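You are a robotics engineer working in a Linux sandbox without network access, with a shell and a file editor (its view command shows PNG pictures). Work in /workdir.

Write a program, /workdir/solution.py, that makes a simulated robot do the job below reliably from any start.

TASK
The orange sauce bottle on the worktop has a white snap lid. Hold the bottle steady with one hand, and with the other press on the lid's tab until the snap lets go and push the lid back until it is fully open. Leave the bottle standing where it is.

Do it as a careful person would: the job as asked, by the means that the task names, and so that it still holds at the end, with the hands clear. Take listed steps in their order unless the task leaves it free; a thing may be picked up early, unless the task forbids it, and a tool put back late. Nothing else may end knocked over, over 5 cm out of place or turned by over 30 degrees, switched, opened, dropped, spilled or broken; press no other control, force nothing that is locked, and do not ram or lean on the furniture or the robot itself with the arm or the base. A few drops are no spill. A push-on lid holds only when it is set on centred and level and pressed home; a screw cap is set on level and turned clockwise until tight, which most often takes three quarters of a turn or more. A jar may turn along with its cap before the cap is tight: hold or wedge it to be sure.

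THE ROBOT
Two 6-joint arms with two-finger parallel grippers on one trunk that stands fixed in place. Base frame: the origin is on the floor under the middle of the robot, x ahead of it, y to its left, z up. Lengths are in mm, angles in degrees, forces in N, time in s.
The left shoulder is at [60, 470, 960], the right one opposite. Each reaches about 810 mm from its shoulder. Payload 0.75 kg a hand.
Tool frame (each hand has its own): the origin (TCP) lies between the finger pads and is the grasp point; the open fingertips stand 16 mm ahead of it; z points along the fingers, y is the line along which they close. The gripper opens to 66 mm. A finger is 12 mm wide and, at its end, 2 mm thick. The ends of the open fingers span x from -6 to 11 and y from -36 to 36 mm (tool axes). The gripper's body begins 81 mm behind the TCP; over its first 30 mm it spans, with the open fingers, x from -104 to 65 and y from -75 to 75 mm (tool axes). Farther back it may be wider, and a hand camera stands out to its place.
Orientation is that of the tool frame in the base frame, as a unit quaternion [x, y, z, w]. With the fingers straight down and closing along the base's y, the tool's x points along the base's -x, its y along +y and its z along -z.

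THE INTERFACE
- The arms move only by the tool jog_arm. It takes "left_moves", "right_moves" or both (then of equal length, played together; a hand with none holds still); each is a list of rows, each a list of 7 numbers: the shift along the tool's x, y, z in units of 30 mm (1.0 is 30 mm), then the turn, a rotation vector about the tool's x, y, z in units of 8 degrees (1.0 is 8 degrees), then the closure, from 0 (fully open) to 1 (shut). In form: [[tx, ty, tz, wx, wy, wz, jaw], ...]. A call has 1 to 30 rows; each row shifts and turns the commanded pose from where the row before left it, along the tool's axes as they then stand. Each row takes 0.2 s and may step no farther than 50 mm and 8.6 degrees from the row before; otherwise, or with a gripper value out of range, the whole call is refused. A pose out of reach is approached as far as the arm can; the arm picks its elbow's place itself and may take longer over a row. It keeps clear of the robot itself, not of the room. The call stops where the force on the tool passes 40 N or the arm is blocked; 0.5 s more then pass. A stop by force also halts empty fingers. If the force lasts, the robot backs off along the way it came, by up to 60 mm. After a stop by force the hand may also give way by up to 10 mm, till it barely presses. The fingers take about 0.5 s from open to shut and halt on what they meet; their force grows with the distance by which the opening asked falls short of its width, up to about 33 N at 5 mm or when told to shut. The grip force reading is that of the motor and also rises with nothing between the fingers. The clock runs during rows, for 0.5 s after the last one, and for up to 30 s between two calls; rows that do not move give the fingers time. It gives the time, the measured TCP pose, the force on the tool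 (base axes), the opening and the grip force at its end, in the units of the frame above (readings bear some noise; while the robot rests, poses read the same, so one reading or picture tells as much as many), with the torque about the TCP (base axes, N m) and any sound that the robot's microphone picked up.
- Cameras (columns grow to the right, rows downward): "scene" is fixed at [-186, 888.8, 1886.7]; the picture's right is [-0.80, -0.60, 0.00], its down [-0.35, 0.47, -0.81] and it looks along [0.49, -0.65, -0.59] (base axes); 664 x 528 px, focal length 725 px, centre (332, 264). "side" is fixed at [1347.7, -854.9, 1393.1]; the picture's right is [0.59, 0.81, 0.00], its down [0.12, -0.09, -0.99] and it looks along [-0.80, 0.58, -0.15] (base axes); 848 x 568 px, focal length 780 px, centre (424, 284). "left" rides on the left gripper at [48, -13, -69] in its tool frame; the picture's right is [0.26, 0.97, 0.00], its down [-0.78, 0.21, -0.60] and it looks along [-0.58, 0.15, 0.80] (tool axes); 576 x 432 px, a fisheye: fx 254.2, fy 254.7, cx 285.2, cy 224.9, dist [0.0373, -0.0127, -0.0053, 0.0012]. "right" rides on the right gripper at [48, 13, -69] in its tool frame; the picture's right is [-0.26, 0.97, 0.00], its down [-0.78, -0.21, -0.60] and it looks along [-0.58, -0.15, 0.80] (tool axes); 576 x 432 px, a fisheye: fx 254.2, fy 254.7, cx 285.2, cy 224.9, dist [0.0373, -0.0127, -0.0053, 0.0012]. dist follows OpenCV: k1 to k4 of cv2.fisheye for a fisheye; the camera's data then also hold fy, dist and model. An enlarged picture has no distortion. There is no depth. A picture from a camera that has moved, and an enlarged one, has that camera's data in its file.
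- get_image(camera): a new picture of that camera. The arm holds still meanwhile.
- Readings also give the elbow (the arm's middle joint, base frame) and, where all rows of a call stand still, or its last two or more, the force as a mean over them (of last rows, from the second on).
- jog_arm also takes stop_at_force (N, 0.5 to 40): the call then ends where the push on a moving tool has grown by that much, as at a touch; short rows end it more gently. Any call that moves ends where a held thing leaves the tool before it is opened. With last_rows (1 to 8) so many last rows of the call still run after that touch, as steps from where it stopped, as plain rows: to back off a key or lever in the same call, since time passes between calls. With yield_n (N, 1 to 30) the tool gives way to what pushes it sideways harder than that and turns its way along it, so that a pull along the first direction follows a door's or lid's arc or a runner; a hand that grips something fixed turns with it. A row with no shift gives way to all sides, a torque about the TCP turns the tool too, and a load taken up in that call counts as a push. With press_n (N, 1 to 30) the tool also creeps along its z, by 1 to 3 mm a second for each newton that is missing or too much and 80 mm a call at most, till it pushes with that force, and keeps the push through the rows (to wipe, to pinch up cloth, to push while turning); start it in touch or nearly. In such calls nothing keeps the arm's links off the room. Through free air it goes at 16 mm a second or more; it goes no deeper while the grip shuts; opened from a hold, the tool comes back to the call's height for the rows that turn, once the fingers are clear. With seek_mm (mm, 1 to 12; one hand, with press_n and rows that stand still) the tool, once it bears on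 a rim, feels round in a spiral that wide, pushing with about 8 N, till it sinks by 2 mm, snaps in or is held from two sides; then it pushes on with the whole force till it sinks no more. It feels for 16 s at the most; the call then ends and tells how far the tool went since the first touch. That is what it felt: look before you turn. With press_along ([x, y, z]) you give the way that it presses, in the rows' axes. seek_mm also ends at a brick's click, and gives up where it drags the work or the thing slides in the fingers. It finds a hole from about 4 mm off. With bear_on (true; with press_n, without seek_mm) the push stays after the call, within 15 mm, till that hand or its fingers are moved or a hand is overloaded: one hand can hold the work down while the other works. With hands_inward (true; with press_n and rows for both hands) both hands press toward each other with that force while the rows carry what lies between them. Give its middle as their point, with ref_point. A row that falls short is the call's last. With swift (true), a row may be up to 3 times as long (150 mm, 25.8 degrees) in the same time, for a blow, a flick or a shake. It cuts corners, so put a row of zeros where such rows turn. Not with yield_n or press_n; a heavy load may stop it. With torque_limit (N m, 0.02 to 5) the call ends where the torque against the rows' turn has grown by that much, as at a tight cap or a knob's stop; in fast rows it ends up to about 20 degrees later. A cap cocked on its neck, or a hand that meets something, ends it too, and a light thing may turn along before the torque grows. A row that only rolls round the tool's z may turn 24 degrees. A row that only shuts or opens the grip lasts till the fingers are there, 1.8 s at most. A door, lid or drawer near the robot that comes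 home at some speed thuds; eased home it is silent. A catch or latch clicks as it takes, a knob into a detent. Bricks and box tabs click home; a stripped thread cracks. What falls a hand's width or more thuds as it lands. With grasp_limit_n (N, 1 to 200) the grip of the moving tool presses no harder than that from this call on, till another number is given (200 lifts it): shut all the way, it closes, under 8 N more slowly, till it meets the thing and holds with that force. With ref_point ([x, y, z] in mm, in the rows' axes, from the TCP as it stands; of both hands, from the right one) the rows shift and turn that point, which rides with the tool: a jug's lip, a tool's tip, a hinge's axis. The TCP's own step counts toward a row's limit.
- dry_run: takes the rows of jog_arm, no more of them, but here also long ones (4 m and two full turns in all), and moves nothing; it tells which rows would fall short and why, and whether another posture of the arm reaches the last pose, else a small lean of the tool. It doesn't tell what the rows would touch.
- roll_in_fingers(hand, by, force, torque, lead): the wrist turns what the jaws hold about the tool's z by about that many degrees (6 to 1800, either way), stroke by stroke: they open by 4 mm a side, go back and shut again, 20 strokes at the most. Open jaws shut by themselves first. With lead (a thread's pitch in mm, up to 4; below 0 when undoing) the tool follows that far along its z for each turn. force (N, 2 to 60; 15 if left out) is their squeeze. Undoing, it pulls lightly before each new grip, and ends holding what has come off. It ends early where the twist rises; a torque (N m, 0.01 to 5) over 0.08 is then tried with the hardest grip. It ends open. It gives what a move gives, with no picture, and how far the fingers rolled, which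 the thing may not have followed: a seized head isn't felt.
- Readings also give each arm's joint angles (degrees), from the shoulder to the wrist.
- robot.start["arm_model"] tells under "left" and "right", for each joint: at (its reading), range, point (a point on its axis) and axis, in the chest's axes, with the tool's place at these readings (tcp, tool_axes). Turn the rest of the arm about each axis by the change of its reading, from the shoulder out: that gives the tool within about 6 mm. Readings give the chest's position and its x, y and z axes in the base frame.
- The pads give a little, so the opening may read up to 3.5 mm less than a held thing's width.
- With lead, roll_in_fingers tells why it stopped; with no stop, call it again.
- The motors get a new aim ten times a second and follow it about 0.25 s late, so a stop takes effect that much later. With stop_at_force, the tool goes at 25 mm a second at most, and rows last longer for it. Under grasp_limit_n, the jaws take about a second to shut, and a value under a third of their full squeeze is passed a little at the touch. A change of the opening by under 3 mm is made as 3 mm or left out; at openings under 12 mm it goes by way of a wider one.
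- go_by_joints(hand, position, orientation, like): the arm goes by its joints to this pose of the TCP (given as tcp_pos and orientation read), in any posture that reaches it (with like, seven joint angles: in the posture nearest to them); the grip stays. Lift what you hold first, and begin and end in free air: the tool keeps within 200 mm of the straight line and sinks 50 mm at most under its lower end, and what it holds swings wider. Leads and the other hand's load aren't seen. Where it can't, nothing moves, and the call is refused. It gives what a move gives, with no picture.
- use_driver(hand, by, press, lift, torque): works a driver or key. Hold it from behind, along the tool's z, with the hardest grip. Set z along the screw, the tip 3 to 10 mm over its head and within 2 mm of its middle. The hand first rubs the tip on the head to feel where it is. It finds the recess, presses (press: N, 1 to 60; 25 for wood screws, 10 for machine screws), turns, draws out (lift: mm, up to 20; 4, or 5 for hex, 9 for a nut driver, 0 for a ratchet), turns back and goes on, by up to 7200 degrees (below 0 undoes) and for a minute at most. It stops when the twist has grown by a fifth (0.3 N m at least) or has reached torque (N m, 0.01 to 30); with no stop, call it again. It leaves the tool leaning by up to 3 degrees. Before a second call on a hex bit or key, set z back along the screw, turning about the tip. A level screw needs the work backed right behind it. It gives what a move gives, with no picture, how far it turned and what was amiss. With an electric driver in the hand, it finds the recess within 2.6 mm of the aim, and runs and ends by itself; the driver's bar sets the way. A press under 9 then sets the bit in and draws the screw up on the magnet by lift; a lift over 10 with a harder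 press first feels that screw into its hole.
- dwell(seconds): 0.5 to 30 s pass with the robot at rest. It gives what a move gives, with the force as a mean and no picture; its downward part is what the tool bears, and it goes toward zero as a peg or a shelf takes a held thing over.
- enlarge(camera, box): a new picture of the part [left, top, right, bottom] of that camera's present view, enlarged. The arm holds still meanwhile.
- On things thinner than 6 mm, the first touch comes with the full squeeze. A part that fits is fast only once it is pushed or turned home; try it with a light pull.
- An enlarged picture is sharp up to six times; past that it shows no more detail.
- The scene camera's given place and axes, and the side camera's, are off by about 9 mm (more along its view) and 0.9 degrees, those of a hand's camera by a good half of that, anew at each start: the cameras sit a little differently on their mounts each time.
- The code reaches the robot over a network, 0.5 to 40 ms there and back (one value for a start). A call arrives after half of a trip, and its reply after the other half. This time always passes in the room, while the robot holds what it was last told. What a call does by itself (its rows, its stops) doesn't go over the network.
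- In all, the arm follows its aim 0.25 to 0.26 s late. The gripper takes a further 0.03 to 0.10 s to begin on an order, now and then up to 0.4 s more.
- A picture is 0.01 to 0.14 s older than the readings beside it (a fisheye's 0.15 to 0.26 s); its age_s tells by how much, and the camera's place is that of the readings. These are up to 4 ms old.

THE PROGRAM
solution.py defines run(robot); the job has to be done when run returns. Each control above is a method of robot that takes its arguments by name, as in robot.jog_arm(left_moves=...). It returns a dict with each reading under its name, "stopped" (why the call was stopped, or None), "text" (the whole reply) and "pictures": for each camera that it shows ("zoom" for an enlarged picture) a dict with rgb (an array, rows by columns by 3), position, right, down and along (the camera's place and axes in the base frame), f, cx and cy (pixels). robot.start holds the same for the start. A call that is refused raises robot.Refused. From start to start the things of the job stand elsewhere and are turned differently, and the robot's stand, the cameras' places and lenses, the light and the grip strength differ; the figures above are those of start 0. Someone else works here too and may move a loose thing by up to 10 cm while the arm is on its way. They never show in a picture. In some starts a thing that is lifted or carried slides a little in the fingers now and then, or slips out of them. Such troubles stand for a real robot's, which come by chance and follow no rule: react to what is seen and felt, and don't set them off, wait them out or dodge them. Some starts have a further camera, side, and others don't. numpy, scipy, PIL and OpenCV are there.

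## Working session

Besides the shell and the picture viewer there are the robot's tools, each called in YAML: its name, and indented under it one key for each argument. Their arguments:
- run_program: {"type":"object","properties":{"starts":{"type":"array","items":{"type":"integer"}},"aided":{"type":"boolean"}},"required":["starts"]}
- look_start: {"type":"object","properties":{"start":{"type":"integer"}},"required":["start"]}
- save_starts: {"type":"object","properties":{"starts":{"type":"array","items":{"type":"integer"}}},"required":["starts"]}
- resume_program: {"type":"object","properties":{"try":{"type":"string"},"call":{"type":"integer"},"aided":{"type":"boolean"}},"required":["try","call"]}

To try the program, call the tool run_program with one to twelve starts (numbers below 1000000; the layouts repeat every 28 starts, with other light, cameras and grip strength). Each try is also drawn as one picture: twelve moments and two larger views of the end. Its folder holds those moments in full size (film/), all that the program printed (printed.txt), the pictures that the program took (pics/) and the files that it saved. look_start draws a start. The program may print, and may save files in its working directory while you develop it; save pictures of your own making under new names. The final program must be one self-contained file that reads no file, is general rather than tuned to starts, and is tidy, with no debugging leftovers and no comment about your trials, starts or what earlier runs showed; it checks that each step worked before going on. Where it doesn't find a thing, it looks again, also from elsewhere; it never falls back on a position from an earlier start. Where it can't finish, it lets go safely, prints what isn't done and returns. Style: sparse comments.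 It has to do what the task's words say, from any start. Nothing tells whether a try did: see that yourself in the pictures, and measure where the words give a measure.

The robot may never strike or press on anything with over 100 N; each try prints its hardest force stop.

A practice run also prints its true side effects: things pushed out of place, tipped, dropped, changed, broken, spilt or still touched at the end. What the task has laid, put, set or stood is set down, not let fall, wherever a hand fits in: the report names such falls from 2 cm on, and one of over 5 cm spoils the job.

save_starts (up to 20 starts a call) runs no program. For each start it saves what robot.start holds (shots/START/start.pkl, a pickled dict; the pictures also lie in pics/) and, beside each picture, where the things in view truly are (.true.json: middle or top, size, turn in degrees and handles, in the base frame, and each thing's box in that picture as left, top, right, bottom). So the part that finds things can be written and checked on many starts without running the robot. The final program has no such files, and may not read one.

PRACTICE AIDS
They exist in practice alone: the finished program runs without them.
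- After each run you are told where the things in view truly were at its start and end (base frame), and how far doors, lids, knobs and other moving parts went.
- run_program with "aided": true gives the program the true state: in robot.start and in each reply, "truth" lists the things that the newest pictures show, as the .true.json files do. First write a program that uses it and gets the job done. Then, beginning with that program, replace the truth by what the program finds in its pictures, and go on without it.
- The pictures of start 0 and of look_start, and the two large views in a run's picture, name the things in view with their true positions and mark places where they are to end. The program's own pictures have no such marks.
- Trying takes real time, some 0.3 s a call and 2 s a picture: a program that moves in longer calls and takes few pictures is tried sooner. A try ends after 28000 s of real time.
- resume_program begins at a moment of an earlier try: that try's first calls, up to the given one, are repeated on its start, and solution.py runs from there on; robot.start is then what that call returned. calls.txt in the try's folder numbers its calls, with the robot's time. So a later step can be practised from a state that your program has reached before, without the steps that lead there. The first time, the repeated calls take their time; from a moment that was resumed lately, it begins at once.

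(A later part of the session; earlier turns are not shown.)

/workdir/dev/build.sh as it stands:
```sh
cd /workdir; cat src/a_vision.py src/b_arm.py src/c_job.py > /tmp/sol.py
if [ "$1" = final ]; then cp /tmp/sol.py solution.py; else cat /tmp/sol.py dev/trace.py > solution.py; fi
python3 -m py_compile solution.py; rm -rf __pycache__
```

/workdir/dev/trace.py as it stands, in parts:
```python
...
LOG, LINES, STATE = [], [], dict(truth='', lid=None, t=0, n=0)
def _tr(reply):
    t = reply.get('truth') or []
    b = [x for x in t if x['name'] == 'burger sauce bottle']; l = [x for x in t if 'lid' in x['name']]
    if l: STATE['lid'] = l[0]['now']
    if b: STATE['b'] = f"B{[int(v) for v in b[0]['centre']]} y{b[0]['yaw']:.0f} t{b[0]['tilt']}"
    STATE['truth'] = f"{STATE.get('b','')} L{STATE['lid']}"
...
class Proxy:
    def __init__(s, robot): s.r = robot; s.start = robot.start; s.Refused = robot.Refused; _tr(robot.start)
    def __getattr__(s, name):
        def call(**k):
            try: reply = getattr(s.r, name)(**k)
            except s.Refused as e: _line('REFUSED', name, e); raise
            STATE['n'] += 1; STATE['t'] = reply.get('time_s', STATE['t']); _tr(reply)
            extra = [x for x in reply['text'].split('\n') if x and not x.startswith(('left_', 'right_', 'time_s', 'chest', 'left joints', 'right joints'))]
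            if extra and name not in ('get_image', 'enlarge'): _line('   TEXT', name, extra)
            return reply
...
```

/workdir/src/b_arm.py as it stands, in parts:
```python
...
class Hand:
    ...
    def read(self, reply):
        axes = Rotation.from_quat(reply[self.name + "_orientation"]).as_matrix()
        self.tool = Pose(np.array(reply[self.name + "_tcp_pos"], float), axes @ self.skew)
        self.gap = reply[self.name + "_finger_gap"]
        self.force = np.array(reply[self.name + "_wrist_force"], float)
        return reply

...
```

run_program:
  starts: [0,1,3,4,5,6,7,8,9,10,12,14]
  aided: true

```text
start 0: the program ran to its end; ended at 99 s after 106 calls; force stops 0; side effects: none; picture: runs/015_start0/film.png
truly, at the start (base frame, mm): burger sauce bottle middle [538.0, 18.0, 1012.0], turned -105.0 degrees; burger sauce bottle flip lid middle [538.0, 18.0, 1114.0], turned to -0.0 degrees (shut 0.0, open 150.0)
truly, at the end (base frame, mm): burger sauce bottle middle [538.0, 18.0, 1012.0], turned -105.0 degrees; burger sauce bottle flip lid middle [576.0, 8.0, 1118.0], turned to 150.0 degrees (shut 0.0, open 150.0)
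truly, parts that move: burger sauce bottle flip lid turns from 0 (shut) to 150 (open) degrees: -0 at the start, -0 to 150 on the way, 150 at the end; casserole drawer slides from 0 (shut) to 456 (open) mm: 0 at the start, 0 to 0 on the way, 0 at the end
left psi -12 hold -83; 0/-0.0 54/54.9 148/150.0 148/150.0 The bottle stands and its lid is fully open (seen at 148 degrees).

start 1: the program ran to its end; ended at 120 s after 131 calls; force stops 0; side effects: none; picture: runs/015_start1/film.png
truly, at the start (base frame, mm): burger sauce bottle middle [529.0, -64.0, 1012.0], turned -163.0 degrees; burger sauce bottle flip lid middle [529.0, -64.0, 1114.0], turned to -0.0 degrees (shut 0.0, open 150.0)
truly, at the end (base frame, mm): burger sauce bottle middle [531.0, -64.0, 1012.0], turned -162.0 degrees; burger sauce bottle flip lid middle [543.0, -101.0, 1118.0], turned to 150.0 degrees (shut 0.0, open 150.0)
truly, parts that move: burger sauce bottle flip lid turns from 0 (shut) to 150 (open) degrees: -0 at the start, -0 to 150 on the way, 150 at the end; casserole drawer slides from 0 (shut) to 456 (open) mm: 0 at the start, 0 to 0 on the way, 0 at the end
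left psi 8 hold -54; 2/-0.0 2/-0.0 58/58.0 150/150.0 150/150.0 The bottle stands and its lid is fully open (seen at 150 degrees).

start 3: the program ran to its end; ended at 91 s after 96 calls; force stops 0; side effects: none; picture: runs/015_start3/film.png
truly, at the start (base frame, mm): burger sauce bottle middle [402.0, 21.0, 1012.0], turned -48.0 degrees; burger sauce bottle flip lid middle [402.0, 21.0, 1114.0], turned to -0.0 degrees (shut 0.0, open 150.0)
truly, at the end (base frame, mm): burger sauce bottle middle [404.0, 20.0, 1012.0], turned -49.0 degrees; burger sauce bottle flip lid middle [434.0, 46.0, 1118.0], turned to 150.0 degrees (shut 0.0, open 150.0)
truly, parts that move: burger sauce bottle flip lid turns from 0 (shut) to 150 (open) degrees: -0 at the start, -0 to 150 on the way, 150 at the end; casserole drawer slides from 0 (shut) to 456 (open) mm: 0 at the start, 0 to 0 on the way, 0 at the end
right psi 4 hold 67; 2/-0.0 60/60.5 150/150.0 152/150.0 The bottle stands and its lid is fully open (seen at 152 degrees).

start 4: the program ran to its end; ended at 123 s after 135 calls; force stops 0; side effects: none; picture: runs/015_start4/film.png
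truly, at the start (base frame, mm): burger sauce bottle middle [531.0, -18.0, 1012.0], turned 175.0 degrees; burger sauce bottle flip lid middle [531.0, -18.0, 1114.0], turned to -0.0 degrees (shut 0.0, open 150.0)
truly, at the end (base frame, mm): burger sauce bottle middle [532.0, -19.0, 1012.0], turned 176.0 degrees; burger sauce bottle flip lid middle [529.0, -58.0, 1118.0], turned to 150.0 degrees (shut 0.0, open 150.0)
truly, parts that move: burger sauce bottle flip lid turns from 0 (shut) to 150 (open) degrees: -0 at the start, -0 to 150 on the way, 150 at the end
left psi 16 hold -50; 0/-0.0 0/-0.0 60/61.0 150/150.0 150/150.0 The bottle stands and its lid is fully open (seen at 150 degrees).

start 5: the program ran to its end; ended at 92 s after 100 calls; force stops 0; side effects: none; picture: runs/015_start5/film.png
truly, at the start (base frame, mm): burger sauce bottle middle [523.0, -21.0, 1012.0], turned -95.0 degrees; burger sauce bottle flip lid middle [523.0, -21.0, 1114.0], turned to -0.0 degrees (shut 0.0, open 150.0)
truly, at the end (base frame, mm): burger sauce bottle middle [524.0, -20.0, 1012.0], turned -95.0 degrees; burger sauce bottle flip lid middle [563.0, -24.0, 1118.0], turned to 150.0 degrees (shut 0.0, open 150.0)
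truly, parts that move: burger sauce bottle flip lid turns from 0 (shut) to 150 (open) degrees: -0 at the start, -0 to 150 on the way, 150 at the end; casserole drawer slides from 0 (shut) to 456 (open) mm: 0 at the start, 0 to 0 on the way, 0 at the end
left psi -21 hold -87; 0/-0.0 52/52.4 148/150.0 150/150.0 The bottle stands and its lid is fully open (seen at 150 degrees).

start 6: the program ran to its end; ended at 89 s after 90 calls; force stops 0; side effects: none; picture: runs/015_start6/film.png
truly, at the start (base frame, mm): burger sauce bottle middle [478.0, -100.0, 1012.0], turned 18.0 degrees; burger sauce bottle flip lid middle [478.0, -100.0, 1114.0], turned to -0.0 degrees (shut 0.0, open 150.0)
truly, at the end (base frame, mm): burger sauce bottle middle [478.0, -99.0, 1012.0], turned 15.0 degrees; burger sauce bottle flip lid middle [468.0, -60.0, 1118.0], turned to 150.0 degrees (shut 0.0, open 150.0)
truly, parts that move: burger sauce bottle flip lid turns from 0 (shut) to 150 (open) degrees: -0 at the start, -0 to 150 on the way, 150 at the end
right psi -24 hold 37; 0/-0.0 54/54.0 152/150.0 150/150.0 The bottle stands and its lid is fully open (seen at 150 degrees).

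start 7: the program ran to its end; ended at 87 s after 92 calls; force stops 0; side effects: none; picture: runs/015_start7/film.png
truly, at the start (base frame, mm): burger sauce bottle middle [428.0, -19.0, 1012.0], turned 9.0 degrees; burger sauce bottle flip lid middle [428.0, -19.0, 1114.0], turned to -0.0 degrees (shut 0.0, open 150.0)
truly, at the end (base frame, mm): burger sauce bottle middle [429.0, -20.0, 1012.0], turned 9.0 degrees; burger sauce bottle flip lid middle [423.0, 19.0, 1118.0], turned to 150.0 degrees (shut 0.0, open 150.0)
truly, parts that move: burger sauce bottle flip lid turns from 0 (shut) to 150 (open) degrees: -0 at the start, -0 to 150 on the way, 150 at the end
right psi -21 hold 42; 0/-0.0 60/60.5 150/150.0 150/150.0 The bottle stands and its lid is fully open (seen at 150 degrees).

start 8: the program ran to its end; ended at 90 s after 95 calls; force stops 0; side effects: none; picture: runs/015_start8/film.png
truly, at the start (base frame, mm): burger sauce bottle middle [496.0, -48.0, 1012.0], turned 124.0 degrees; burger sauce bottle flip lid middle [496.0, -48.0, 1114.0], turned to -0.0 degrees (shut 0.0, open 150.0)
truly, at the end (base frame, mm): burger sauce bottle middle [496.0, -48.0, 1012.0], turned 121.0 degrees; burger sauce bottle flip lid middle [462.0, -68.0, 1118.0], turned to 150.0 degrees (shut 0.0, open 150.0)
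truly, parts that move: burger sauce bottle flip lid turns from 0 (shut) to 150 (open) degrees: -0 at the start, -0 to 150 on the way, 150 at the end; casserole drawer slides from 0 (shut) to 456 (open) mm: 0 at the start, 0 to 0 on the way, 0 at the end
left psi 58 hold 28; 0/-0.0 60/60.9 148/150.0 148/150.0 The bottle stands and its lid is fully open (seen at 148 degrees).

start 9: the program ran to its end; ended at 116 s after 128 calls; force stops 0; side effects: none; picture: runs/015_start9/film.png
truly, at the start (base frame, mm): burger sauce bottle middle [388.0, -132.0, 1012.0], turned -102.0 degrees; burger sauce bottle flip lid middle [388.0, -132.0, 1114.0], turned to -0.0 degrees (shut 0.0, open 150.0)
truly, at the end (base frame, mm): burger sauce bottle middle [390.0, -131.0, 1012.0], turned -103.0 degrees; burger sauce bottle flip lid middle [429.0, -140.0, 1118.0], turned to 150.0 degrees (shut 0.0, open 150.0)
truly, parts that move: burger sauce bottle flip lid turns from 0 (shut) to 150 (open) degrees: -0 at the start, -0 to 150 on the way, 150 at the end; casserole drawer slides from 0 (shut) to 456 (open) mm: 0 at the start, 0 to 0 on the way, 0 at the end
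left psi -29 hold -96; 0/-0.0 0/-0.0 60/59.5 146/150.0 148/150.0 The bottle stands and its lid is fully open (seen at 148 degrees).

start 10: the program ran to its end; ended at 93 s after 93 calls; force stops 0; side effects: none; picture: runs/015_start10/film.png
truly, at the start (base frame, mm): burger sauce bottle middle [487.0, -56.0, 1012.0], turned 53.0 degrees; burger sauce bottle flip lid middle [487.0, -56.0, 1114.0], turned to -0.0 degrees (shut 0.0, open 150.0)
truly, at the end (base frame, mm): burger sauce bottle middle [487.0, -57.0, 1012.0], turned 53.0 degrees; burger sauce bottle flip lid middle [456.0, -33.0, 1118.0], turned to 150.0 degrees (shut 0.0, open 150.0)
truly, parts that move: burger sauce bottle flip lid turns from 0 (shut) to 150 (open) degrees: -0 at the start, -0 to 150 on the way, 150 at the end
right psi -38 hold -32; 0/-0.0 76/77.1 148/150.0 148/150.0 The bottle stands and its lid is fully open (seen at 148 degrees).

start 12: the program ran to its end; ended at 92 s after 93 calls; force stops 0; side effects: none; picture: runs/015_start12/film.png
truly, at the start (base frame, mm): burger sauce bottle middle [510.0, -34.0, 1012.0], turned 117.0 degrees; burger sauce bottle flip lid middle [510.0, -34.0, 1114.0], turned to -0.0 degrees (shut 0.0, open 150.0)
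truly, at the end (base frame, mm): burger sauce bottle middle [511.0, -33.0, 1012.0], turned 118.0 degrees; burger sauce bottle flip lid middle [476.0, -52.0, 1118.0], turned to 150.0 degrees (shut 0.0, open 150.0)
truly, parts that move: burger sauce bottle flip lid turns from 0 (shut) to 150 (open) degrees: -0 at the start, -0 to 150 on the way, 150 at the end; casserole drawer slides from 0 (shut) to 456 (open) mm: 0 at the start, 0 to 0 on the way, 0 at the end
left psi 68 hold 33; 0/-0.0 62/63.3 148/150.0 148/150.0 The bottle stands and its lid is fully open (seen at 148 degrees).

start 14: the program ran to its end; ended at 93 s after 103 calls; force stops 0; side effects: none; picture: runs/015_start14/film.png
truly, at the start (base frame, mm): burger sauce bottle middle [567.0, 46.0, 1012.0], turned -11.0 degrees; burger sauce bottle flip lid middle [567.0, 46.0, 1114.0], turned to -0.0 degrees (shut 0.0, open 150.0)
truly, at the end (base frame, mm): burger sauce bottle middle [568.0, 45.0, 1012.0], turned -11.0 degrees; burger sauce bottle flip lid middle [576.0, 84.0, 1118.0], turned to 150.0 degrees (shut 0.0, open 150.0)
truly, parts that move: burger sauce bottle flip lid turns from 0 (shut) to 150 (open) degrees: -0 at the start, -0 to 150 on the way, 150 at the end
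right psi -17 hold 44; 0/-0.0 56/55.9 150/150.0 152/150.0 The bottle stands and its lid is fully open (seen at 152 degrees).
```

```bash
cd /workdir && for s in 1 4 9; do echo "=== $s"; awk '/== take_hold/{f=1} f{print} /== lift_tab/{n++; if(n==2) exit}' runs/015_start$s/trace.txt | cut -c1-170; done
```

```text
=== 1
[ 22  23.1] == take_hold gap 46.2 [ -2.3   3.6 162. ] B[529, -63, 1012] y-162 t1 L-0.0
[ 23  23.1]  track q 0.71 0.80 moved [ 3.6 -1.   1.3] turn [-1.1 -0.2  0.3]
[ 24  24.9]   jog l tip [ 62.    7.5 234.1] err [ 1.2 -1.   7.7] F [2.  0.  4.6] gap 66.0 B[529, -63, 1012] y-162 t1 L-0.0
[ 25  25.9]   jog l tip [ 60.2   8.1 225.3] err [-0.6 -0.1 -0.7] F [2.6 0.  5.3] gap 66.0 B[529, -63, 1012] y-162 t1 L-0.0
[ 26  25.9]  track q 0.77 0.93 moved [-0.9  0.1 -1. ] turn [0.  0.  0.1]
[ 27  25.9]  lid 2.0 peak 0.69 margin 0.41
[ 27  25.9] == measure_lid seen 2.0 B[529, -63, 1012] y-162 t1 L-0.0
[ 27  25.9] == inspect  B[529, -63, 1012] y-162 t1 L-0.0
[ 28  28.0]   jog l tip [ 61.3   7.7 223.7] err  F [-2.   3.   1.1] gap 0.0 B[529, -63, 1012] y-162 t1 L-0.0
[ 29  29.3]   jog l tip [ 43.4  -0.7 184.1] err [ 1.5 -0.2 -5.2] F [-8.8  8.4  2.2] gap 0.0 B[529, -63, 1012] y-162 t1 L-0.0
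[ 30  30.2]   jog l tip [ 41.8  -0.5 187.9] err [-0.1 -0.2 -1.5] F [-11.6  10.6  -0.3] gap 0.0 B[529, -63, 1012] y-162 t1 L-0.0
[ 31  30.2]  track q 0.65 0.98 moved [-2.2 -0.9 -0.1] turn [ 0.5 -0.5  0.2]
[ 32  31.5]   jog l tip [ 27.6   0.9 192. ] err [-0.5  1.   2.2] F [-14.1  12.9  -1.2] gap 0.0 B[529, -63, 1012] y-162 t1 L-0.0
[ 33  31.5]  track q 0.55 0.93 moved [-0.3  0.2 -0.4] turn [0.1 0.1 0.1]
[ 34  32.5]   jog l tip [ 21.   -1.3 190.7] err [-0.1 -1.1  1. ] F [-13.5  13.7  -1.8] gap 0.0 B[529, -63, 1012] y-162 t1 L-0.0
[ 35  32.5]  track q 0.55 0.91 moved [-0.3  0.1  0.2] turn [0.1 0.  0.1]
[ 36  33.5]   jog l tip [ 19.8  -2.  194.1] err [-0.9 -1.6 -1.5] F [-13.   13.2  -2.6] gap 0.0 B[529, -63, 1012] y-162 t1 L-0.0
[ 37  33.5]  track q 0.50 0.91 moved [ 0.1  0.3 -0.1] turn [ 0.1 -0.   0.1]
[ 38  34.6]   jog l tip [ 18.8  -2.4 194.8] err [-1.1 -1.3 -4. ] F [-11.   10.5  -3.7] gap 0.0 B[529, -63, 1012] y-162 t1 L-0.0
[ 39  34.6]  track q 0.45 0.90 moved [-0.1  0.   0.2] turn [-0.  -0.   0.1]
[ 40  35.6]   jog l tip [ 18.1  -3.1 195.5] err [-1.1 -1.7 -4.1] F [-8.1  9.7 -4.5] gap 0.0 B[529, -63, 1012] y-162 t0 L-0.0
[ 41  35.6]  track q 0.35 0.90 moved [-0.5 -0.1  0.1] turn [0.  0.1 0.1]
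[ 42  36.6]   jog l tip [ 18.1  -3.3 196.5] err [-0.7 -1.6 -3.9] F [-10.   10.6  -6.6] gap 0.0 B[530, -63, 1012] y-162 t0 L0.3
[ 43  36.6]  track q 0.30 0.88 moved [-0.4 -0.2 -0.2] turn [0.1 0.2 0. ]
[ 44  37.7]   jog l tip [ 17.9  -4.3 196.8] err [-0.8 -2.2 -4.6] F [-8.8  9.8 -7.5] gap 0.0 B[530, -64, 1012] y-162 t0 L0.5
[ 45  38.6]   jog l tip [ 17.7  -4.7 196.9] err [-0.2 -1.6 -5.8] F [ -6.3   7.9 -10. ] gap 0.0 B[530, -64, 1012] y-162 t0 L0.5
[ 46  39.5]   jog l tip [ 17.4  -5.4 197. ] err [-0.2 -2.3 -5.7] F [ -5.5   8.3 -11.6] gap 0.0 B[530, -64, 1012] y-162 t0 L0.7
[ 47  40.4]   jog l tip [ 17.   -6.1 196.8] err [-0.3 -3.  -6.1] F [ -1.2   5.2 -13. ] gap 0.0 B[530, -64, 1012] y-162 t0 L0.7
[ 48  41.4]   jog l tip [ 16.8  -6.1 196.8] err [-0.2 -3.  -5.8] F [  5.7   1.  -14.2] gap 0.0 B[530, -64, 1012] y-162 t0 L0.8
[ 49  42.3]   jog l tip [ 16.1   6.6 222.7] err [-0.9  9.2 19.4] F [-0.8  1.5 -7.8] gap 0.0 B[530, -64, 1012] y-162 t0 L30.1
[ 50  43.2]   jog l tip [ 14.6   4.5 225.5] err [0.5 4.9 7.1] F [-3.8  4.9 -5.9] gap 0.0 B[530, -64, 1012] y-162 t0 L31.8
[ 51  44.1]   jog l tip [ 15.5   0.7 224.8] err [1.5 1.3 6.6] F [-8.2  7.6 -4.3] gap 0.0 B[530, -64, 1012] y-162 t0 L31.7
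[ 52  45.0]   jog l tip [ 11.4  -1.7 237.1] err [ 3.7 -1.2 13.3] F [-15.4  12.5  -1.5] gap 0.0 B[530, -64, 1012] y-162 t0 L31.7
[ 53  46.0]   jog l tip [  9.8  -2.9 231.6] err [ 2.1 -2.3  7.9] F [-9.9 11.3  3.4] gap 0.0 B[530, -64, 1012] y-162 t0 L26.9
[ 54  46.9]   jog l tip [  4.4  -3.1 237.2] err [ 3.6 -2.3 10.2] F [-14.5  18.6   5.5] gap 0.0 B[530, -64, 1012] y-162 t0 L36.0
[ 55  47.8]   jog l tip [  2.8  -4.6 234.8] err [ 2.1 -3.8  7.9] F [-8.6 15.1  9.4] gap 0.0 B[531, -65, 1012] y-163 t1 L31.8
[ 55  47.8] == lift_tab  B[531, -65, 1012] y-163 t1 L31.8
[ 56  49.0]    TEXT jog_arm ['heard: click']
[ 56  49.0]   jog l tip [  9.8  -6.  214.7] err [ -7.7  -1.3 -25.5] F [ 7.4 -2.7  1.6] gap 0.0 B[532, -66, 1012] y-163 t2 L-0.0
[ 57  50.5]   jog l tip [ 54.1  14.3 208.1] err [ -6.4   5.7 -17.4] F [ 15.  -14.9   1.1] gap 0.0 B[531, -64, 1012] y-162 t0 L-0.0
[ 58  51.6]   jog l tip [ 61.4   8.4 224.8] err [ 0.6  0.  -1.2] F [ 12.4 -11.7   0.5] gap 0.0 B[531, -64, 1012] y-162 t0 L-0.0
[ 59  53.3]   jog l tip [ 61.8   8.2 224.7] err  F [ 8.4 -7.1 -5. ] gap 66.0 B[531, -64, 1012] y-162 t0 L-0.0
[ 60  53.3]  track q 0.77 0.95 moved [0.1 0.6 1. ] turn [-0.   0.  -0.6]
[ 61  53.3]  lid 2.0 peak 0.65 margin 0.38
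[ 61  53.3] == measure_lid seen 2.0 B[531, -64, 1012] y-162 t0 L-0.0
[ 61  53.3] == inspect  B[531, -64, 1012] y-162 t0 L-0.0
[ 62  55.4]   jog l tip [ 62.    8.1 224.4] err  F [ 8.4 -8.1 -3.5] gap 0.0 B[531, -64, 1012] y-162 t0 L-0.0
[ 63  56.7]   jog l tip [ 48.6  -0.1 207.9] err [ 6.4  0.1 18. ] F [-12.7  11.6   0.2] gap 0.0 B[531, -64, 1012] y-162 t0 L-0.0
[ 64  57.8]   jog l tip [ 41.2   0.4 190.2] err [-0.8  0.6  0.6] F [-12.9  11.5   0.9] gap 0.0 B[531, -64, 1012] y-162 t0 L-0.0
[ 65  57.8]  track q 0.64 0.93 moved [-0.6 -1.4 -1.1] turn [ 0.3 -0.3  0.2]
[ 66  58.9]   jog l tip [ 28.   -0.2 192. ] err [-0.1  0.   2.3] F [-13.7  14.3  -0.6] gap 0.0 B[531, -64, 1012] y-162 t0 L-0.0
[ 67  58.9]  track q 0.55 0.89 moved [-0.5  0.3  0.2] turn [-0.   0.1  0.1]
[ 68  59.9]   jog l tip [ 20.9  -1.9 190. ] err [-0.1 -1.7  0.3] F [-13.8  13.7  -1.3] gap 0.0 B[531, -64, 1012] y-162 t0 L-0.0
[ 69  59.9]  track q 0.55 0.92 moved [ 0.2 -0.1 -0.3] turn [0.1 0.  0.1]
[ 70  61.0]   jog l tip [ 19.6  -2.  191.8] err [-1.1 -1.3 -3.5] F [-12.1  12.   -2.1] gap 0.0 B[531, -64, 1012] y-162 t0 L-0.0
[ 71  61.0]  track q 0.55 0.90 moved [ 0.2  0.3 -0. ] turn [-0.  -0.   0.1]
[ 72  62.0]   jog l tip [ 18.6  -2.8 193.1] err [-1.  -1.6 -3.6] F [-9.1 10.3 -4.2] gap 0.0 B[531, -64, 1012] y-162 t0 L-0.0
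[ 73  62.0]  track q 0.50 0.88 moved [-0.  -0.1  0.1] turn [-0.  -0.1  0.1]
[ 74  63.1]   jog l tip [ 18.1  -3.5 194. ] err [-0.7 -1.5 -4.1] F [-8.7 10.3 -5.3] gap 0.0 B[531, -64, 1012] y-162 t0 L-0.0
[ 75  63.1]  track q 0.50 0.88 moved [-0.4 -0.1  0.2] turn [0.  0.1 0. ]
[ 76  64.1]   jog l tip [ 18.1  -3.6 194.2] err [-0.5 -1.5 -4.4] F [-7.9 10.2 -8.4] gap 0.0 B[531, -64, 1012] y-162 t0 L-0.0
[ 77  64.1]  track q 0.40 0.91 moved [-0.6 -0.2 -0.4] turn [0.  0.1 0. ]
[ 78  65.2]   jog l tip [ 18.   -4.2 195.6] err [-0.6 -1.8 -3.6] F [-9.4 10.5 -8.6] gap 0.0 B[531, -64, 1012] y-162 t0 L-0.0
[ 79  65.2]  track q 0.30 0.91 moved [-0.5  0.   0.1] turn [0.1 0.2 0. ]
[ 80  66.2]   jog l tip [ 18.1  -5.6 197. ] err [-0.5 -2.6 -3.2] F [ -5.    9.5 -10.1] gap 0.0 B[531, -64, 1012] y-162 t0 L0.5
[ 81  67.1]   jog l tip [ 18.4  -6.8 197. ] err [ 0.4 -3.7 -5.9] F [ -1.3   3.8 -11.8] gap 0.0 B[531, -64, 1012] y-162 t0 L0.4
[ 82  68.0]   jog l tip [ 18.4  -7.3 197. ] err [-0.  -4.1 -5.8] F [  6.8   0.5 -12.3] gap 0.0 B[531, -64, 1012] y-162 t0 L0.6
[ 83  69.0]   jog l tip [ 18.3  -6.8 197.2] err [-0.  -3.7 -5.7] F [ 10.1  -2.2 -13.3] gap 0.0 B[531, -64, 1012] y-162 t0 L0.9
[ 84  69.9]   jog l tip [ 17.5  10.3 222.8] err [-1.  12.9 19.1] F [ 1.8  0.6 -6.3] gap 0.0 B[531, -64, 1012] y-162 t0 L31.4
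[ 85  70.8]   jog l tip [ 15.7   5.3 235.1] err [ 1.6  5.7 16.5] F [-8.6  8.2 -3.5] gap 0.0 B[531, -64, 1012] y-162 t0 L31.6
[ 86  71.9]   jog l tip [ 16.8  -1.1 231.2] err [ 2.6 -0.4 12.7] F [-10.6   7.9  -1.2] gap 0.0 B[531, -64, 1012] y-162 t0 L31.6
[ 87  72.8]   jog l tip [ 10.7  -4.  228.4] err [ 3.  -3.3  4.7] F [-13.2  14.6  -0.3] gap 0.0 B[531, -64, 1012] y-162 t0 L42.8
[ 88  73.8]   jog l tip [ -0.1  -0.1 219.7] err [-0.6  0.5 -6.9] F [-14.1  15.1  -1.4] gap 0.0 B[531, -64, 1012] y-162 t0 L49.5
[ 89  74.7]   jog l tip [ -1.8   0.6 225.2] err [-2.3  1.2 -1.4] F [-15.1  12.   -1.8] gap 0.0 B[531, -64, 1012] y-162 t0 L57.7
[ 89  74.7] == lift_tab  B[531, -64, 1012] y-162 t0 L57.7
=== 4
[ 21  22.6] == take_hold gap 47.7 [ -1.6   2.2 160.6] B[532, -19, 1012] y175 t0 L-0.0
[ 22  22.6]  track q 0.78 0.80 moved [ 0.6 -1.   0.3] turn [-0.2  0.   0.3]
[ 23  24.4]   jog l tip [ 60.5  17.8 226.3] err [1.4 1.2 0.2] F [-17.   10.3  -3.6] gap 65.9 B[532, -19, 1012] y175 t0 L-0.0
[ 24  24.4]  track q 0.64 0.84 moved [-0.8 -0.7 -0.5] turn [0.  0.1 0.1]
[ 25  24.4]  lid 0.0 peak 0.70 margin 0.33
[ 25  24.4] == measure_lid seen 0.0 B[532, -19, 1012] y175 t0 L-0.0
[ 25  24.4] == inspect  B[532, -19, 1012] y175 t0 L-0.0
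[ 26  26.4]   jog l tip [ 61.1  18.2 226. ] err  F [-16.3   8.   -3.7] gap 0.0 B[532, -19, 1012] y175 t0 L-0.0
[ 27  28.0]   jog l tip [ 42.9  -2.4 188.3] err [ 0.9 -1.6 -1.2] F [-14.6   8.3   0.7] gap 0.0 B[532, -19, 1012] y175 t0 L-0.0
[ 28  28.0]  track q 0.74 0.90 moved [-0.2 -1.3  0.6] turn [-0.3 -0.5 -0. ]
[ 29  29.0]   jog l tip [ 28.8   2.  188.1] err [ 0.9  2.4 -1.5] F [-16.5  11.2  -1. ] gap 0.0 B[532, -19, 1012] y175 t0 L-0.0
[ 30  29.0]  track q 0.60 0.90 moved [-0.4  0.4 -0.3] turn [ 0.1 -0.  -0.1]
[ 31  30.1]   jog l tip [ 23.2  -1.9 188.9] err [ 2.2 -1.4 -0.8] F [-17.7  11.4  -1.3] gap 0.0 B[532, -19, 1012] y175 t0 L-0.0
[ 32  31.0]   jog l tip [ 20.9  -1.8 189.1] err [-0.2 -1.2 -0.5] F [-15.8  11.9  -2.6] gap 0.0 B[532, -19, 1012] y175 t0 L-0.0
[ 33  31.0]  track q 0.55 0.88 moved [ 0.2 -0.3 -0.1] turn [ 0.2 -0.1  0.1]
[ 34  32.2]   jog l tip [ 21.   -2.4 186.6] err [ 0.  -1.9 -2.9] F [ 2.5 -0.7  0.9] gap 0.0 B[532, -19, 1012] y175 t0 L-0.0
[ 35  32.2]  track q 0.60 0.88 moved [-0.1  0.1  0.2] turn [-0.   0.2  0.1]
[ 36  33.3]   jog l tip [ 21.5  -1.8 184.6] err [ 0.5 -1.2 -5. ] F [ 5.1 -3.8 -0.1] gap 0.0 B[532, -19, 1012] y175 t0 L-0.0
[ 37  34.2]   jog l tip [ 21.4  -0.5 182.6] err [ 0.4  0.  -6.9] F [-2.4  2.5 -3.8] gap 0.0 B[532, -19, 1012] y175 t0 L-0.0
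[ 38  35.1]   jog l tip [ 20.8  -1.7 182.4] err [-0.2 -1.  -7. ] F [-4.3  2.6 -6.2] gap 0.0 B[532, -19, 1012] y175 t0 L-0.0
[ 39  36.1]   jog l tip [ 20.6  -1.9 185.5] err [-0.3 -1.3 -4. ] F [-2.7  1.7 -7.1] gap 0.0 B[532, -19, 1012] y175 t0 L-0.0
[ 40  36.1]  track q 0.65 0.90 moved [-0.  -0.1  0.4] turn [-0.1 -0.2  0. ]
[ 41  37.3]   jog l tip [ 21.1  -1.1 189.6] err [ 0.2 -0.6 -0. ] F [13.8 -9.  -3.3] gap 0.0 B[532, -19, 1012] y175 t0 L-0.0
[ 42  37.3]  track q 0.55 0.84 moved [ 0.2 -0.  -0.5] turn [0.1 0.  0.1]
[ 43  38.4]   jog l tip [ 21.1  -0.6 191.8] err [ 1.9  0.6 -5.3] F [ 2.9 -2.6 -7.5] gap 0.0 B[532, -19, 1012] y175 t0 L-0.0
[ 44  38.4]  track q 0.55 0.82 moved [-0.2  0.1  0.2] turn [ 0.  -0.   0.1]
[ 45  39.4]   jog l tip [ 21.4  -0.2 195. ] err [ 2.1  0.3 -3.8] F [-1.2  0.1 -9.9] gap 0.0 B[532, -19, 1012] y175 t0 L0.1
[ 46  39.4]  track q 0.50 0.78 moved [ 0.2 -0.1 -0.3] turn [0.1 0.  0.1]
[ 47  40.5]   jog l tip [ 21.4  -0.1 196. ] err [ 1.8 -0.  -6.4] F [ -6.4   3.7 -12.6] gap 0.0 B[532, -19, 1012] y175 t0 L0.7
[ 48  40.5]  track q 0.50 0.83 moved [0.1 0.  0.3] turn [0.3 0.1 0.1]
[ 49  41.6]   jog l tip [ 21.5  -0.2 208. ] err [ 1.9 -0.2  5. ] F [ 0.3  0.5 -8.4] gap 0.0 B[532, -19, 1012] y175 t0 L18.1
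[ 50  42.7]   jog l tip [ 15.9  -2.1 220.1] err [ 1.8 -0.8  1.8] F [ 0.2  2.3 -7.6] gap 0.0 B[532, -19, 1012] y175 t0 L35.6
[ 51  43.6]   jog l tip [  8.9   0.3 228.6] err [1.2 1.5 5. ] F [-2.5  3.7 -7. ] gap 0.0 B[532, -19, 1012] y175 t0 L49.3
[ 52  44.6]   jog l tip [  1.6   4.8 244.9] err [ 1.   5.6 17.8] F [-16.7  12.1  -5.5] gap 0.0 B[532, -19, 1012] y175 t0 L54.5
[ 53  45.7]   jog l tip [  1.    2.  240.9] err [ 0.3  3.1 13.9] F [-16.5  11.5   0.3] gap 0.0 B[532, -19, 1012] y175 t0 L50.1
[ 53  45.7] == lift_tab  B[532, -19, 1012] y175 t0 L50.1
[ 54  46.9]   jog l tip [ 12.9  -4.3 229.7] err [ -3.1  -6.  -17. ] F [12.  -8.3  2.8] gap 0.0 B[532, -19, 1012] y175 t0 L29.7
[ 55  48.4]    TEXT jog_arm ['heard: click']
[ 55  48.4]   jog l tip [ 57.4  12.3 214.2] err [ -1.5  -4.2 -11.5] F [ 20.5 -12.3   0.7] gap 0.0 B[532, -19, 1012] y175 t0 L-0.0
[ 56  49.4]   jog l tip [ 60.6  18.  226.7] err [1.6 1.4 0.6] F [15.4 -8.  -0.7] gap 0.0 B[532, -19, 1012] y175 t0 L-0.0
[ 57  51.2]   jog l tip [ 60.8  18.1 227.1] err  F [12.4 -7.2 -1.4] gap 65.9 B[532, -19, 1012] y175 t0 L-0.0
[ 58  51.2]  track q 0.64 0.81 moved [-0.2  1.2  0.1] turn [-0.3  0.4 -0.4]
[ 59  51.2]  lid 0.0 peak 0.69 margin 0.37
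[ 59  51.2] == measure_lid seen 0.0 B[532, -19, 1012] y175 t0 L-0.0
[ 59  51.2] == inspect  B[532, -19, 1012] y175 t0 L-0.0
[ 60  53.2]   jog l tip [ 60.9  17.8 227.9] err  F [14.3 -8.1 -0.1] gap 0.0 B[532, -19, 1012] y175 t0 L-0.0
[ 61  54.8]   jog l tip [ 45.4   4.5 206.7] err [ 3.3  4.9 16.9] F [-17.7   9.7  -0.5] gap 0.0 B[532, -19, 1012] y175 t0 L-0.0
[ 62  55.9]   jog l tip [ 41.4  -2.1 190.7] err [-0.7 -1.5  1. ] F [-18.5   8.8  -1.7] gap 0.0 B[532, -19, 1012] y175 t0 L-0.0
[ 63  55.9]  track q 0.80 0.87 moved [-0.6 -1.   0.1] turn [-0.1 -0.5  0. ]
[ 64  57.0]   jog l tip [ 30.5   1.8 187.3] err [ 2.4  2.3 -2.3] F [-17.   11.6  -0.1] gap 0.0 B[532, -19, 1012] y175 t0 L-0.0
[ 65  57.0]  track q 0.70 0.88 moved [ 0.1 -0.3 -0.1] turn [-0.1 -0.  -0.1]
[ 66  58.0]   jog l tip [ 22.4  -1.6 188.7] err [ 1.4 -1.1 -1. ] F [-18.6  11.7  -0.9] gap 0.0 B[532, -19, 1012] y175 t0 L-0.0
[ 67  59.0]   jog l tip [ 21.1  -1.4 189.4] err [ 0.1 -0.9 -0.2] F [-12.6   9.7   0. ] gap 0.0 B[532, -19, 1012] y175 t0 L-0.0
[ 68  59.0]  track q 0.55 0.89 moved [ 0.4  0.1 -0.1] turn [ 0.1 -0.   0.1]
[ 69  60.0]   jog l tip [ 20.7  -1.7 189.4] err [-0.4 -1.2 -0.3] F [-1.7  0.9  2. ] gap 0.0 B[532, -19, 1012] y175 t0 L-0.0
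[ 70  60.0]  track q 0.55 0.92 moved [-0.  -0.1 -0. ] turn [ 0.  -0.   0.1]
[ 71  61.1]   jog l tip [ 21.6  -1.6 185.8] err [ 0.7 -1.1 -3.8] F [ 8.4 -5.8  2.7] gap 0.0 B[532, -19, 1012] y175 t0 L-0.0
[ 72  62.0]   jog l tip [ 22.   -1.6 184.5] err [ 1. -1. -5.] F [-0.2  1.  -1.8] gap 0.0 B[532, -19, 1012] y175 t0 L-0.0
[ 73  62.9]   jog l tip [ 22.   -1.4 184.2] err [ 1.  -0.8 -5.3] F [ 0.8 -0.4 -4.4] gap 0.0 B[532, -19, 1012] y175 t0 L-0.0
[ 74  63.9]   jog l tip [ 20.5  -2.3 184.7] err [-0.5 -1.6 -4.8] F [ 4.5 -1.1 -3.8] gap 0.0 B[532, -19, 1012] y175 t0 L-0.0
[ 75  63.9]  track q 0.65 0.87 moved [-0.2 -0.1 -0. ] turn [-0. -0.  0.]
[ 76  64.9]   jog l tip [ 20.7  -0.8 185.7] err [-0.2 -0.3 -3.9] F [13.2 -9.5 -1.6] gap 0.0 B[532, -19, 1012] y175 t0 L-0.0
[ 77  65.9]   jog l tip [ 20.7  -0.9 186. ] err [-0.2 -0.3 -3.6] F [11.3 -5.9 -5.7] gap 0.0 B[532, -19, 1012] y175 t0 L-0.0
[ 78  66.8]   jog l tip [ 21.   -0.1 189. ] err [-0.   0.4 -0.6] F [14.1 -8.5 -3.5] gap 0.0 B[532, -19, 1012] y175 t0 L-0.0
[ 79  66.8]  track q 0.50 0.84 moved [0.2 0.  0.1] turn [-0.  -0.   0.1]
[ 80  67.8]   jog l tip [ 21.2   0.6 192.5] err [ 2.1  0.8 -3.9] F [ 3.4 -1.5 -7.8] gap 0.0 B[532, -19, 1012] y175 t0 L-0.0
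[ 81  67.8]  track q 0.55 0.82 moved [0.  0.1 0.1] turn [-0.   0.   0.1]
[ 82  68.9]   jog l tip [ 20.9   1.  195.2] err [ 1.5  0.2 -4.4] F [-1.6  0.6 -9.9] gap 0.0 B[532, -19, 1012] y175 t0 L0.2
[ 83  68.9]  track q 0.55 0.81 moved [-0.1  0.2 -0.2] turn [0.1 0.1 0.1]
[ 84  70.0]   jog l tip [ 20.8   0.5 195.7] err [ 1.7 -0.5 -6.7] F [ -3.9   3.8 -13.3] gap 0.0 B[532, -19, 1012] y175 t0 L0.7
[ 85  70.0]  track q 0.55 0.83 moved [ 0.  -0.  -0.2] turn [0.3 0.1 0.1]
[ 86  71.0]   jog l tip [ 20.4   0.2 197. ] err [ 1.4 -0.5 -5.6] F [ -2.6   2.6 -13.2] gap 0.0 B[532, -19, 1012] y175 t0 L2.7
[ 87  72.0]   jog l tip [ 21.6   1.7 216.3] err [ 1.1  1.4 12.9] F [ 1.4 -0.7 -8. ] gap 0.0 B[532, -19, 1012] y175 t0 L22.7
[ 88  73.1]   jog l tip [ 16.   -1.4 223.2] err [ 1.9 -0.2  4.9] F [-2.2  3.6 -8.4] gap 0.0 B[532, -19, 1012] y175 t0 L34.6
[ 89  74.0]   jog l tip [  8.7   1.2 232.6] err [1.1 2.4 8.9] F [-8.8  7.5 -7.1] gap 0.0 B[532, -19, 1012] y175 t0 L48.7
[ 90  75.0]   jog l tip [  8.5   1.3 233.2] err [0.9 2.4 9.5] F [-8.1  5.4 -1.6] gap 0.0 B[532, -19, 1012] y175 t0 L49.2
[ 91  75.9]   jog l tip [  2.7   1.2 234.4] err [2.  2.4 7.5] F [-17.6  13.7  -3.3] gap 0.0 B[532, -19, 1012] y175 t0 L58.8
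[ 92  76.9]   jog l tip [  0.   -2.2 224.7] err [-0.6 -1.  -2.1] F [-19.5  13.8  -4. ] gap 0.0 B[532, -19, 1012] y175 t0 L61.0
[ 92  76.9] == lift_tab  B[532, -19, 1012] y175 t0 L61.0
=== 9
[ 22  22.9] == take_hold gap 41.1 [  1.2   5.6 160.4] B[390, -131, 1012] y-102 t1 L-0.0
[ 23  22.9]  track q 0.77 0.82 moved [-3.9 -2.8  0.5] turn [-0.5  1.1  0. ]
[ 24  25.0]   jog l tip [ 54.  -31.5 226.6] err [ 0.1 -2.2  0.5] F [-7.5 15.7 -2.7] gap 66.0 B[390, -131, 1012] y-102 t1 L-0.0
[ 25  25.0]  track q 0.83 0.72 moved [ 2.1  1.5 -1. ] turn [ 0.1 -0.3  0.5]
[ 26  25.0]  lid 0.0 peak 0.69 margin 0.35
[ 26  25.0] == measure_lid seen 0.0 B[390, -131, 1012] y-102 t1 L-0.0
[ 26  25.0] == inspect  B[390, -131, 1012] y-102 t1 L-0.0
[ 27  27.2]   jog l tip [ 51.  -33.1 227.7] err  F [-5.3 15.1 -1.5] gap 0.0 B[390, -131, 1012] y-102 t1 L-0.0
[ 28  28.8]   jog l tip [ 40.9   0.3 187.6] err [-1.1 -0.8 -1.9] F [-3.8 16.7  0.5] gap 0.0 B[390, -131, 1012] y-103 t1 L-0.0
[ 29  28.8]  track q 0.40 0.91 moved [0.4 0.1 0.4] turn [ 0.  -0.2 -0.2]
[ 30  29.9]   jog l tip [ 27.8   1.8 191.3] err [-0.1  0.9  1.6] F [-7.8 16.7 -0.7] gap 0.0 B[390, -131, 1012] y-103 t1 L-0.0
[ 31  29.9]  track q 0.15 0.89 moved [-0.2  0.3 -0.4] turn [0.  0.  0.1]
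[ 32  31.0]   jog l tip [ 20.8   0.9 189.1] err [-0.2 -0.  -0.5] F [-6.6 16.9 -0.2] gap 0.0 B[390, -131, 1012] y-103 t1 L-0.0
[ 33  31.0]  track q 0.15 0.87 moved [ 0.4 -0.1 -0.5] turn [ 0.   0.1 -0. ]
[ 34  32.1]   jog l tip [ 19.8   1.9 191.2] err [-0.8  0.8 -3.5] F [-6.4 15.2 -2.9] gap 0.0 B[390, -131, 1012] y-103 t1 L-0.0
[ 35  32.1]  track q 0.10 0.93 moved [-0.2 -0.   0.3] turn [ 0.  -0.   0.1]
[ 36  33.2]   jog l tip [ 18.9   2.4 192.7] err [-1.6  0.3 -3.7] F [-5.5 11.8 -4. ] gap 0.0 B[390, -131, 1012] y-103 t1 L-0.0
[ 37  33.2]  track q 0.05 0.85 moved [-0.1 -0.1 -0. ] turn [0.1 0.2 0. ]
[ 38  34.3]   jog l tip [ 18.3   3.3 195.1] err [-1.2  0.8 -2.9] F [-4.   9.8 -5.2] gap 0.0 B[390, -131, 1012] y-103 t1 L-0.0
[ 39  34.3]  track q 0.00 0.89 moved [-0.   0.3 -0.1] turn [ 0.1  0.1 -0. ]
[ 40  35.4]   jog l tip [ 18.1   3.3 195.9] err [-0.8  0.3 -4.6] F [-2.7  8.3 -7.3] gap 0.0 B[390, -131, 1012] y-103 t1 L0.1
[ 41  35.4]  track q 0.00 0.88 moved [-0.2  0.2  0. ] turn [-0.   0.1  0. ]
[ 42  36.5]   jog l tip [ 18.    3.8 195.9] err [-0.9  0.8 -5.1] F [-3.5  7.9 -8.7] gap 0.0 B[390, -131, 1012] y-103 t1 L0.3
[ 43  36.5]  track q 0.00 0.90 moved [-0.   0.3  0.1] turn [0.  0.2 0. ]
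[ 44  37.6]   jog l tip [ 17.9   4.  195.7] err [-0.9  1.  -5.3] F [ -2.8   5.6 -11.5] gap 0.0 B[390, -131, 1012] y-103 t1 L0.4
[ 45  37.6]  track q 0.00 0.92 moved [-0.2 -0.2 -0.3] turn [-0.1  0.1  0. ]
[ 46  38.6]   jog l tip [ 18.2   4.3 195.9] err [-0.6  1.2 -5.2] F [ -1.   -3.8 -11.6] gap 0.0 B[390, -131, 1012] y-103 t1 L0.4
[ 47  38.6]  track q 0.00 0.87 moved [0.  0.2 0.3] turn [ 0.  -0.   0.1]
[ 48  39.7]   jog l tip [ 18.2   3.8 195.8] err [-0.6  0.8 -5.3] F [ -1.8  -1.8 -13.6] gap 0.0 B[390, -131, 1012] y-103 t1 L0.6
[ 49  39.7]  track q 0.00 0.90 moved [ 0.1 -0.  -0.1] turn [0.  0.2 0. ]
[ 50  40.8]   jog l tip [ 18.2   3.7 196.1] err [-0.6  0.6 -5. ] F [ -0.6  -2.1 -16.2] gap 0.0 B[390, -131, 1012] y-103 t1 L0.8
[ 51  40.8]  track q 0.00 0.90 moved [-0.3  0.1  0.3] turn [0.  0.2 0. ]
[ 52  41.9]   jog l tip [ 19.6  -1.3 222.9] err [ 0.5 -4.1 21.1] F [-1.3  0.4 -7.3] gap 0.0 B[390, -131, 1012] y-103 t1 L29.6
[ 53  42.9]   jog l tip [ 15.3  -0.7 228.3] err [ 1.1 -2.8  9.8] F [-5.3  7.  -6.2] gap 0.0 B[390, -131, 1012] y-103 t1 L30.8
[ 54  43.8]   jog l tip [ 15.5  -0.7 228.7] err [ 1.3 -2.7 10.3] F [-5.9 16.  -3.3] gap 0.0 B[390, -131, 1012] y-103 t1 L31.2
[ 55  44.8]   jog l tip [ 10.3   0.7 235.4] err [ 2.6 -1.4 11.7] F [-9.2 20.5 -0.5] gap 0.0 B[391, -131, 1012] y-103 t1 L37.9
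[ 56  45.7]   jog l tip [  9.3   3.2 230.3] err [1.6 1.1 6.6] F [-10.5  19.5   3. ] gap 0.0 B[393, -133, 1012] y-103 t2 L27.9
[ 57  46.7]   jog l tip [  6.1   5.4 229.2] err [5.4 3.2 2.3] F [-13.4  20.5   2. ] gap 0.0 B[394, -134, 1013] y-104 t3 L25.3
[ 57  46.7] == lift_tab  B[394, -134, 1013] y-104 t3 L25.3
[ 58  47.8]   jog l tip [ 11.2   6.  218.4] err [ -9.8   0.6 -16.4] F [ 2.5 -8.5  2.5] gap 0.0 B[394, -134, 1013] y-104 t3 L10.2
[ 59  49.4]    TEXT jog_arm ['heard: click']
[ 59  49.4]   jog l tip [ 48.9 -27.  212.2] err [ -4.8   2.2 -13.4] F [  7.6 -18.7  -0.1] gap 0.0 B[391, -132, 1012] y-103 t1 L-0.0
[ 60  50.3]   jog l tip [ 54.3 -29.1 225.4] err [ 0.5  0.3 -0.6] F [  7.3 -18.8   0.3] gap 0.0 B[391, -132, 1012] y-103 t1 L-0.0
[ 61  52.0]   jog l tip [ 54.7 -29.4 225.9] err  F [  4.4 -16.   -0.6] gap 65.7 B[391, -132, 1012] y-103 t1 L-0.0
[ 62  52.0]  track q 0.77 0.77 moved [-2.  -0.1  0.4] turn [ 0.2 -0.8 -0.9]
[ 63  52.0]  lid 0.0 peak 0.76 margin 0.41
[ 63  52.0] == measure_lid seen 0.0 B[391, -132, 1012] y-103 t1 L-0.0
[ 63  52.0] == inspect  B[391, -132, 1012] y-103 t1 L-0.0
[ 64  54.2]   jog l tip [ 57.  -28.7 226.6] err  F [  4.7 -17.   -0.1] gap 0.0 B[391, -131, 1012] y-103 t1 L-0.0
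[ 65  55.7]   jog l tip [ 46.9  -5.2 204.3] err [ 4.8 -6.  14.4] F [-4.7 16.5  0.4] gap 0.0 B[391, -131, 1012] y-103 t1 L-0.0
[ 66  56.9]   jog l tip [ 41.8   1.2 191.4] err [-0.2  0.3  1.7] F [-5.1 17.6 -1.3] gap 0.0 B[391, -131, 1012] y-103 t1 L-0.0
[ 67  56.9]  track q 0.30 0.93 moved [ 0.5 -0.6 -0.2] turn [-0.1 -0.3  0. ]
[ 68  58.0]   jog l tip [ 27.    1.  190.3] err [-1.   0.1  0.6] F [-8.  18.6 -0.4] gap 0.0 B[391, -131, 1012] y-103 t1 L-0.0
[ 69  58.0]  track q 0.20 0.88 moved [-0.   0.3  0.2] turn [ 0.   0.  -0.1]
[ 70  59.0]   jog l tip [ 20.8   0.3 191. ] err [-0.1 -0.5  1.4] F [-7.2 17.5 -1. ] gap 0.0 B[391, -131, 1012] y-103 t1 L-0.0
[ 71  59.0]  track q 0.10 0.93 moved [-0.4  0.3 -0.2] turn [-0.1  0.1  0.1]
[ 72  60.1]   jog l tip [ 19.3   0.2 192.5] err [-1.3 -0.1 -4.1] F [-6.9 15.5 -2.9] gap 0.0 B[391, -131, 1012] y-103 t1 L-0.0
[ 73  60.1]  track q 0.05 0.88 moved [ 0.2 -0.4 -0.1] turn [-0.   0.2  0.1]
[ 74  61.3]   jog l tip [ 18.6   1.4 194. ] err [-0.9  0.8 -3.5] F [-6.  14.6 -4.5] gap 0.0 B[391, -131, 1012] y-103 t1 L-0.0
[ 75  61.3]  track q 0.05 0.87 moved [ 0.   0.3 -0.1] turn [ 0.1  0.1 -0. ]
[ 76  62.4]   jog l tip [ 18.3   1.9 195.3] err [-0.7  0.6 -3.9] F [-5.  11.3 -6.5] gap 0.0 B[391, -132, 1012] y-103 t1 L-0.0
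[ 77  62.4]  track q 0.00 0.89 moved [-0.6  0.4  0.2] turn [0.  0.1 0. ]
[ 78  63.5]   jog l tip [ 18.8   2.2 196. ] err [-0.4  0.5 -4.2] F [-5.8 13.2 -8.1] gap 0.0 B[391, -132, 1012] y-103 t1 L0.4
[ 79  63.5]  track q 0.00 0.82 moved [ 0.   0.1 -0.1] turn [ 0.   0.4 -0. ]
[ 80  64.6]   jog l tip [ 18.1   3.6 199.9] err [-1.   1.1 -1.3] F [-4.5  7.2 -6.5] gap 0.0 B[391, -132, 1012] y-103 t1 L6.4
[ 81  65.5]   jog l tip [ 17.8   4.9 201.9] err [-0.2  1.8 -4. ] F [-0.9 -0.1 -6.2] gap 0.0 B[391, -132, 1012] y-103 t1 L8.6
[ 82  66.5]   jog l tip [ 18.    4.8 202.2] err [ 0.1  1.7 -5.5] F [-2.9  0.2 -9.1] gap 0.0 B[391, -132, 1012] y-103 t1 L8.9
[ 83  67.4]   jog l tip [ 18.1   1.7 210.5] err [ 0.1 -1.3  2.2] F [-0.8 -1.3 -7.5] gap 0.0 B[391, -132, 1012] y-103 t1 L20.1
[ 84  68.4]   jog l tip [ 13.9   1.  219.2] err [-0.3 -1.1  0.9] F [-1.2  1.4 -7.3] gap 0.0 B[391, -131, 1012] y-103 t1 L33.8
[ 85  69.3]   jog l tip [  9.    0.3 232.8] err [ 1.3 -1.8  9.2] F [-3.9  6.1 -7. ] gap 0.0 B[391, -131, 1012] y-103 t1 L46.2
[ 86  70.3]   jog l tip [  8.7  -0.4 232.1] err [ 1.1 -2.5  8.5] F [-3.1 12.6 -4.4] gap 0.0 B[391, -131, 1012] y-103 t1 L47.1
[ 87  71.2]   jog l tip [  3.1  -0.4 237.4] err [ 2.4 -2.4 10.4] F [-8.3 17.7 -2.4] gap 0.0 B[391, -131, 1012] y-103 t1 L56.4
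[ 88  72.2]   jog l tip [ -0.7   2.4 225.3] err [-1.3  0.3 -1.3] F [-8.6 17.6 -2.2] gap 0.0 B[391, -131, 1012] y-103 t1 L59.5
[ 88  72.2] == lift_tab  B[391, -131, 1012] y-103 t1 L59.5
```

```bash
cd /workdir && python3 - <<'EOF'
p='dev/trace.py'; s=open(p).read()
s=s.replace("            extra = [x for x","            if name not in ('get_image', 'enlarge'): LOG.append(dict(tag='call', n=STATE['n'], name=name, args=k, reply={a: b for a, b in reply.items() if a not in ('pictures', 'text', 'truth')}))\n            extra = [x for x")
s=s.replace("s.Refused = robot.Refused; _tr(robot.start)","s.Refused = robot.Refused; _tr(robot.start); LOG.append(dict(tag='start', reply={a: b for a, b in robot.start.items() if a not in ('pictures', 'text')}))")
open(p,'w').write(s)
EOF
sh dev/build.sh
```

```text
(no output)
```

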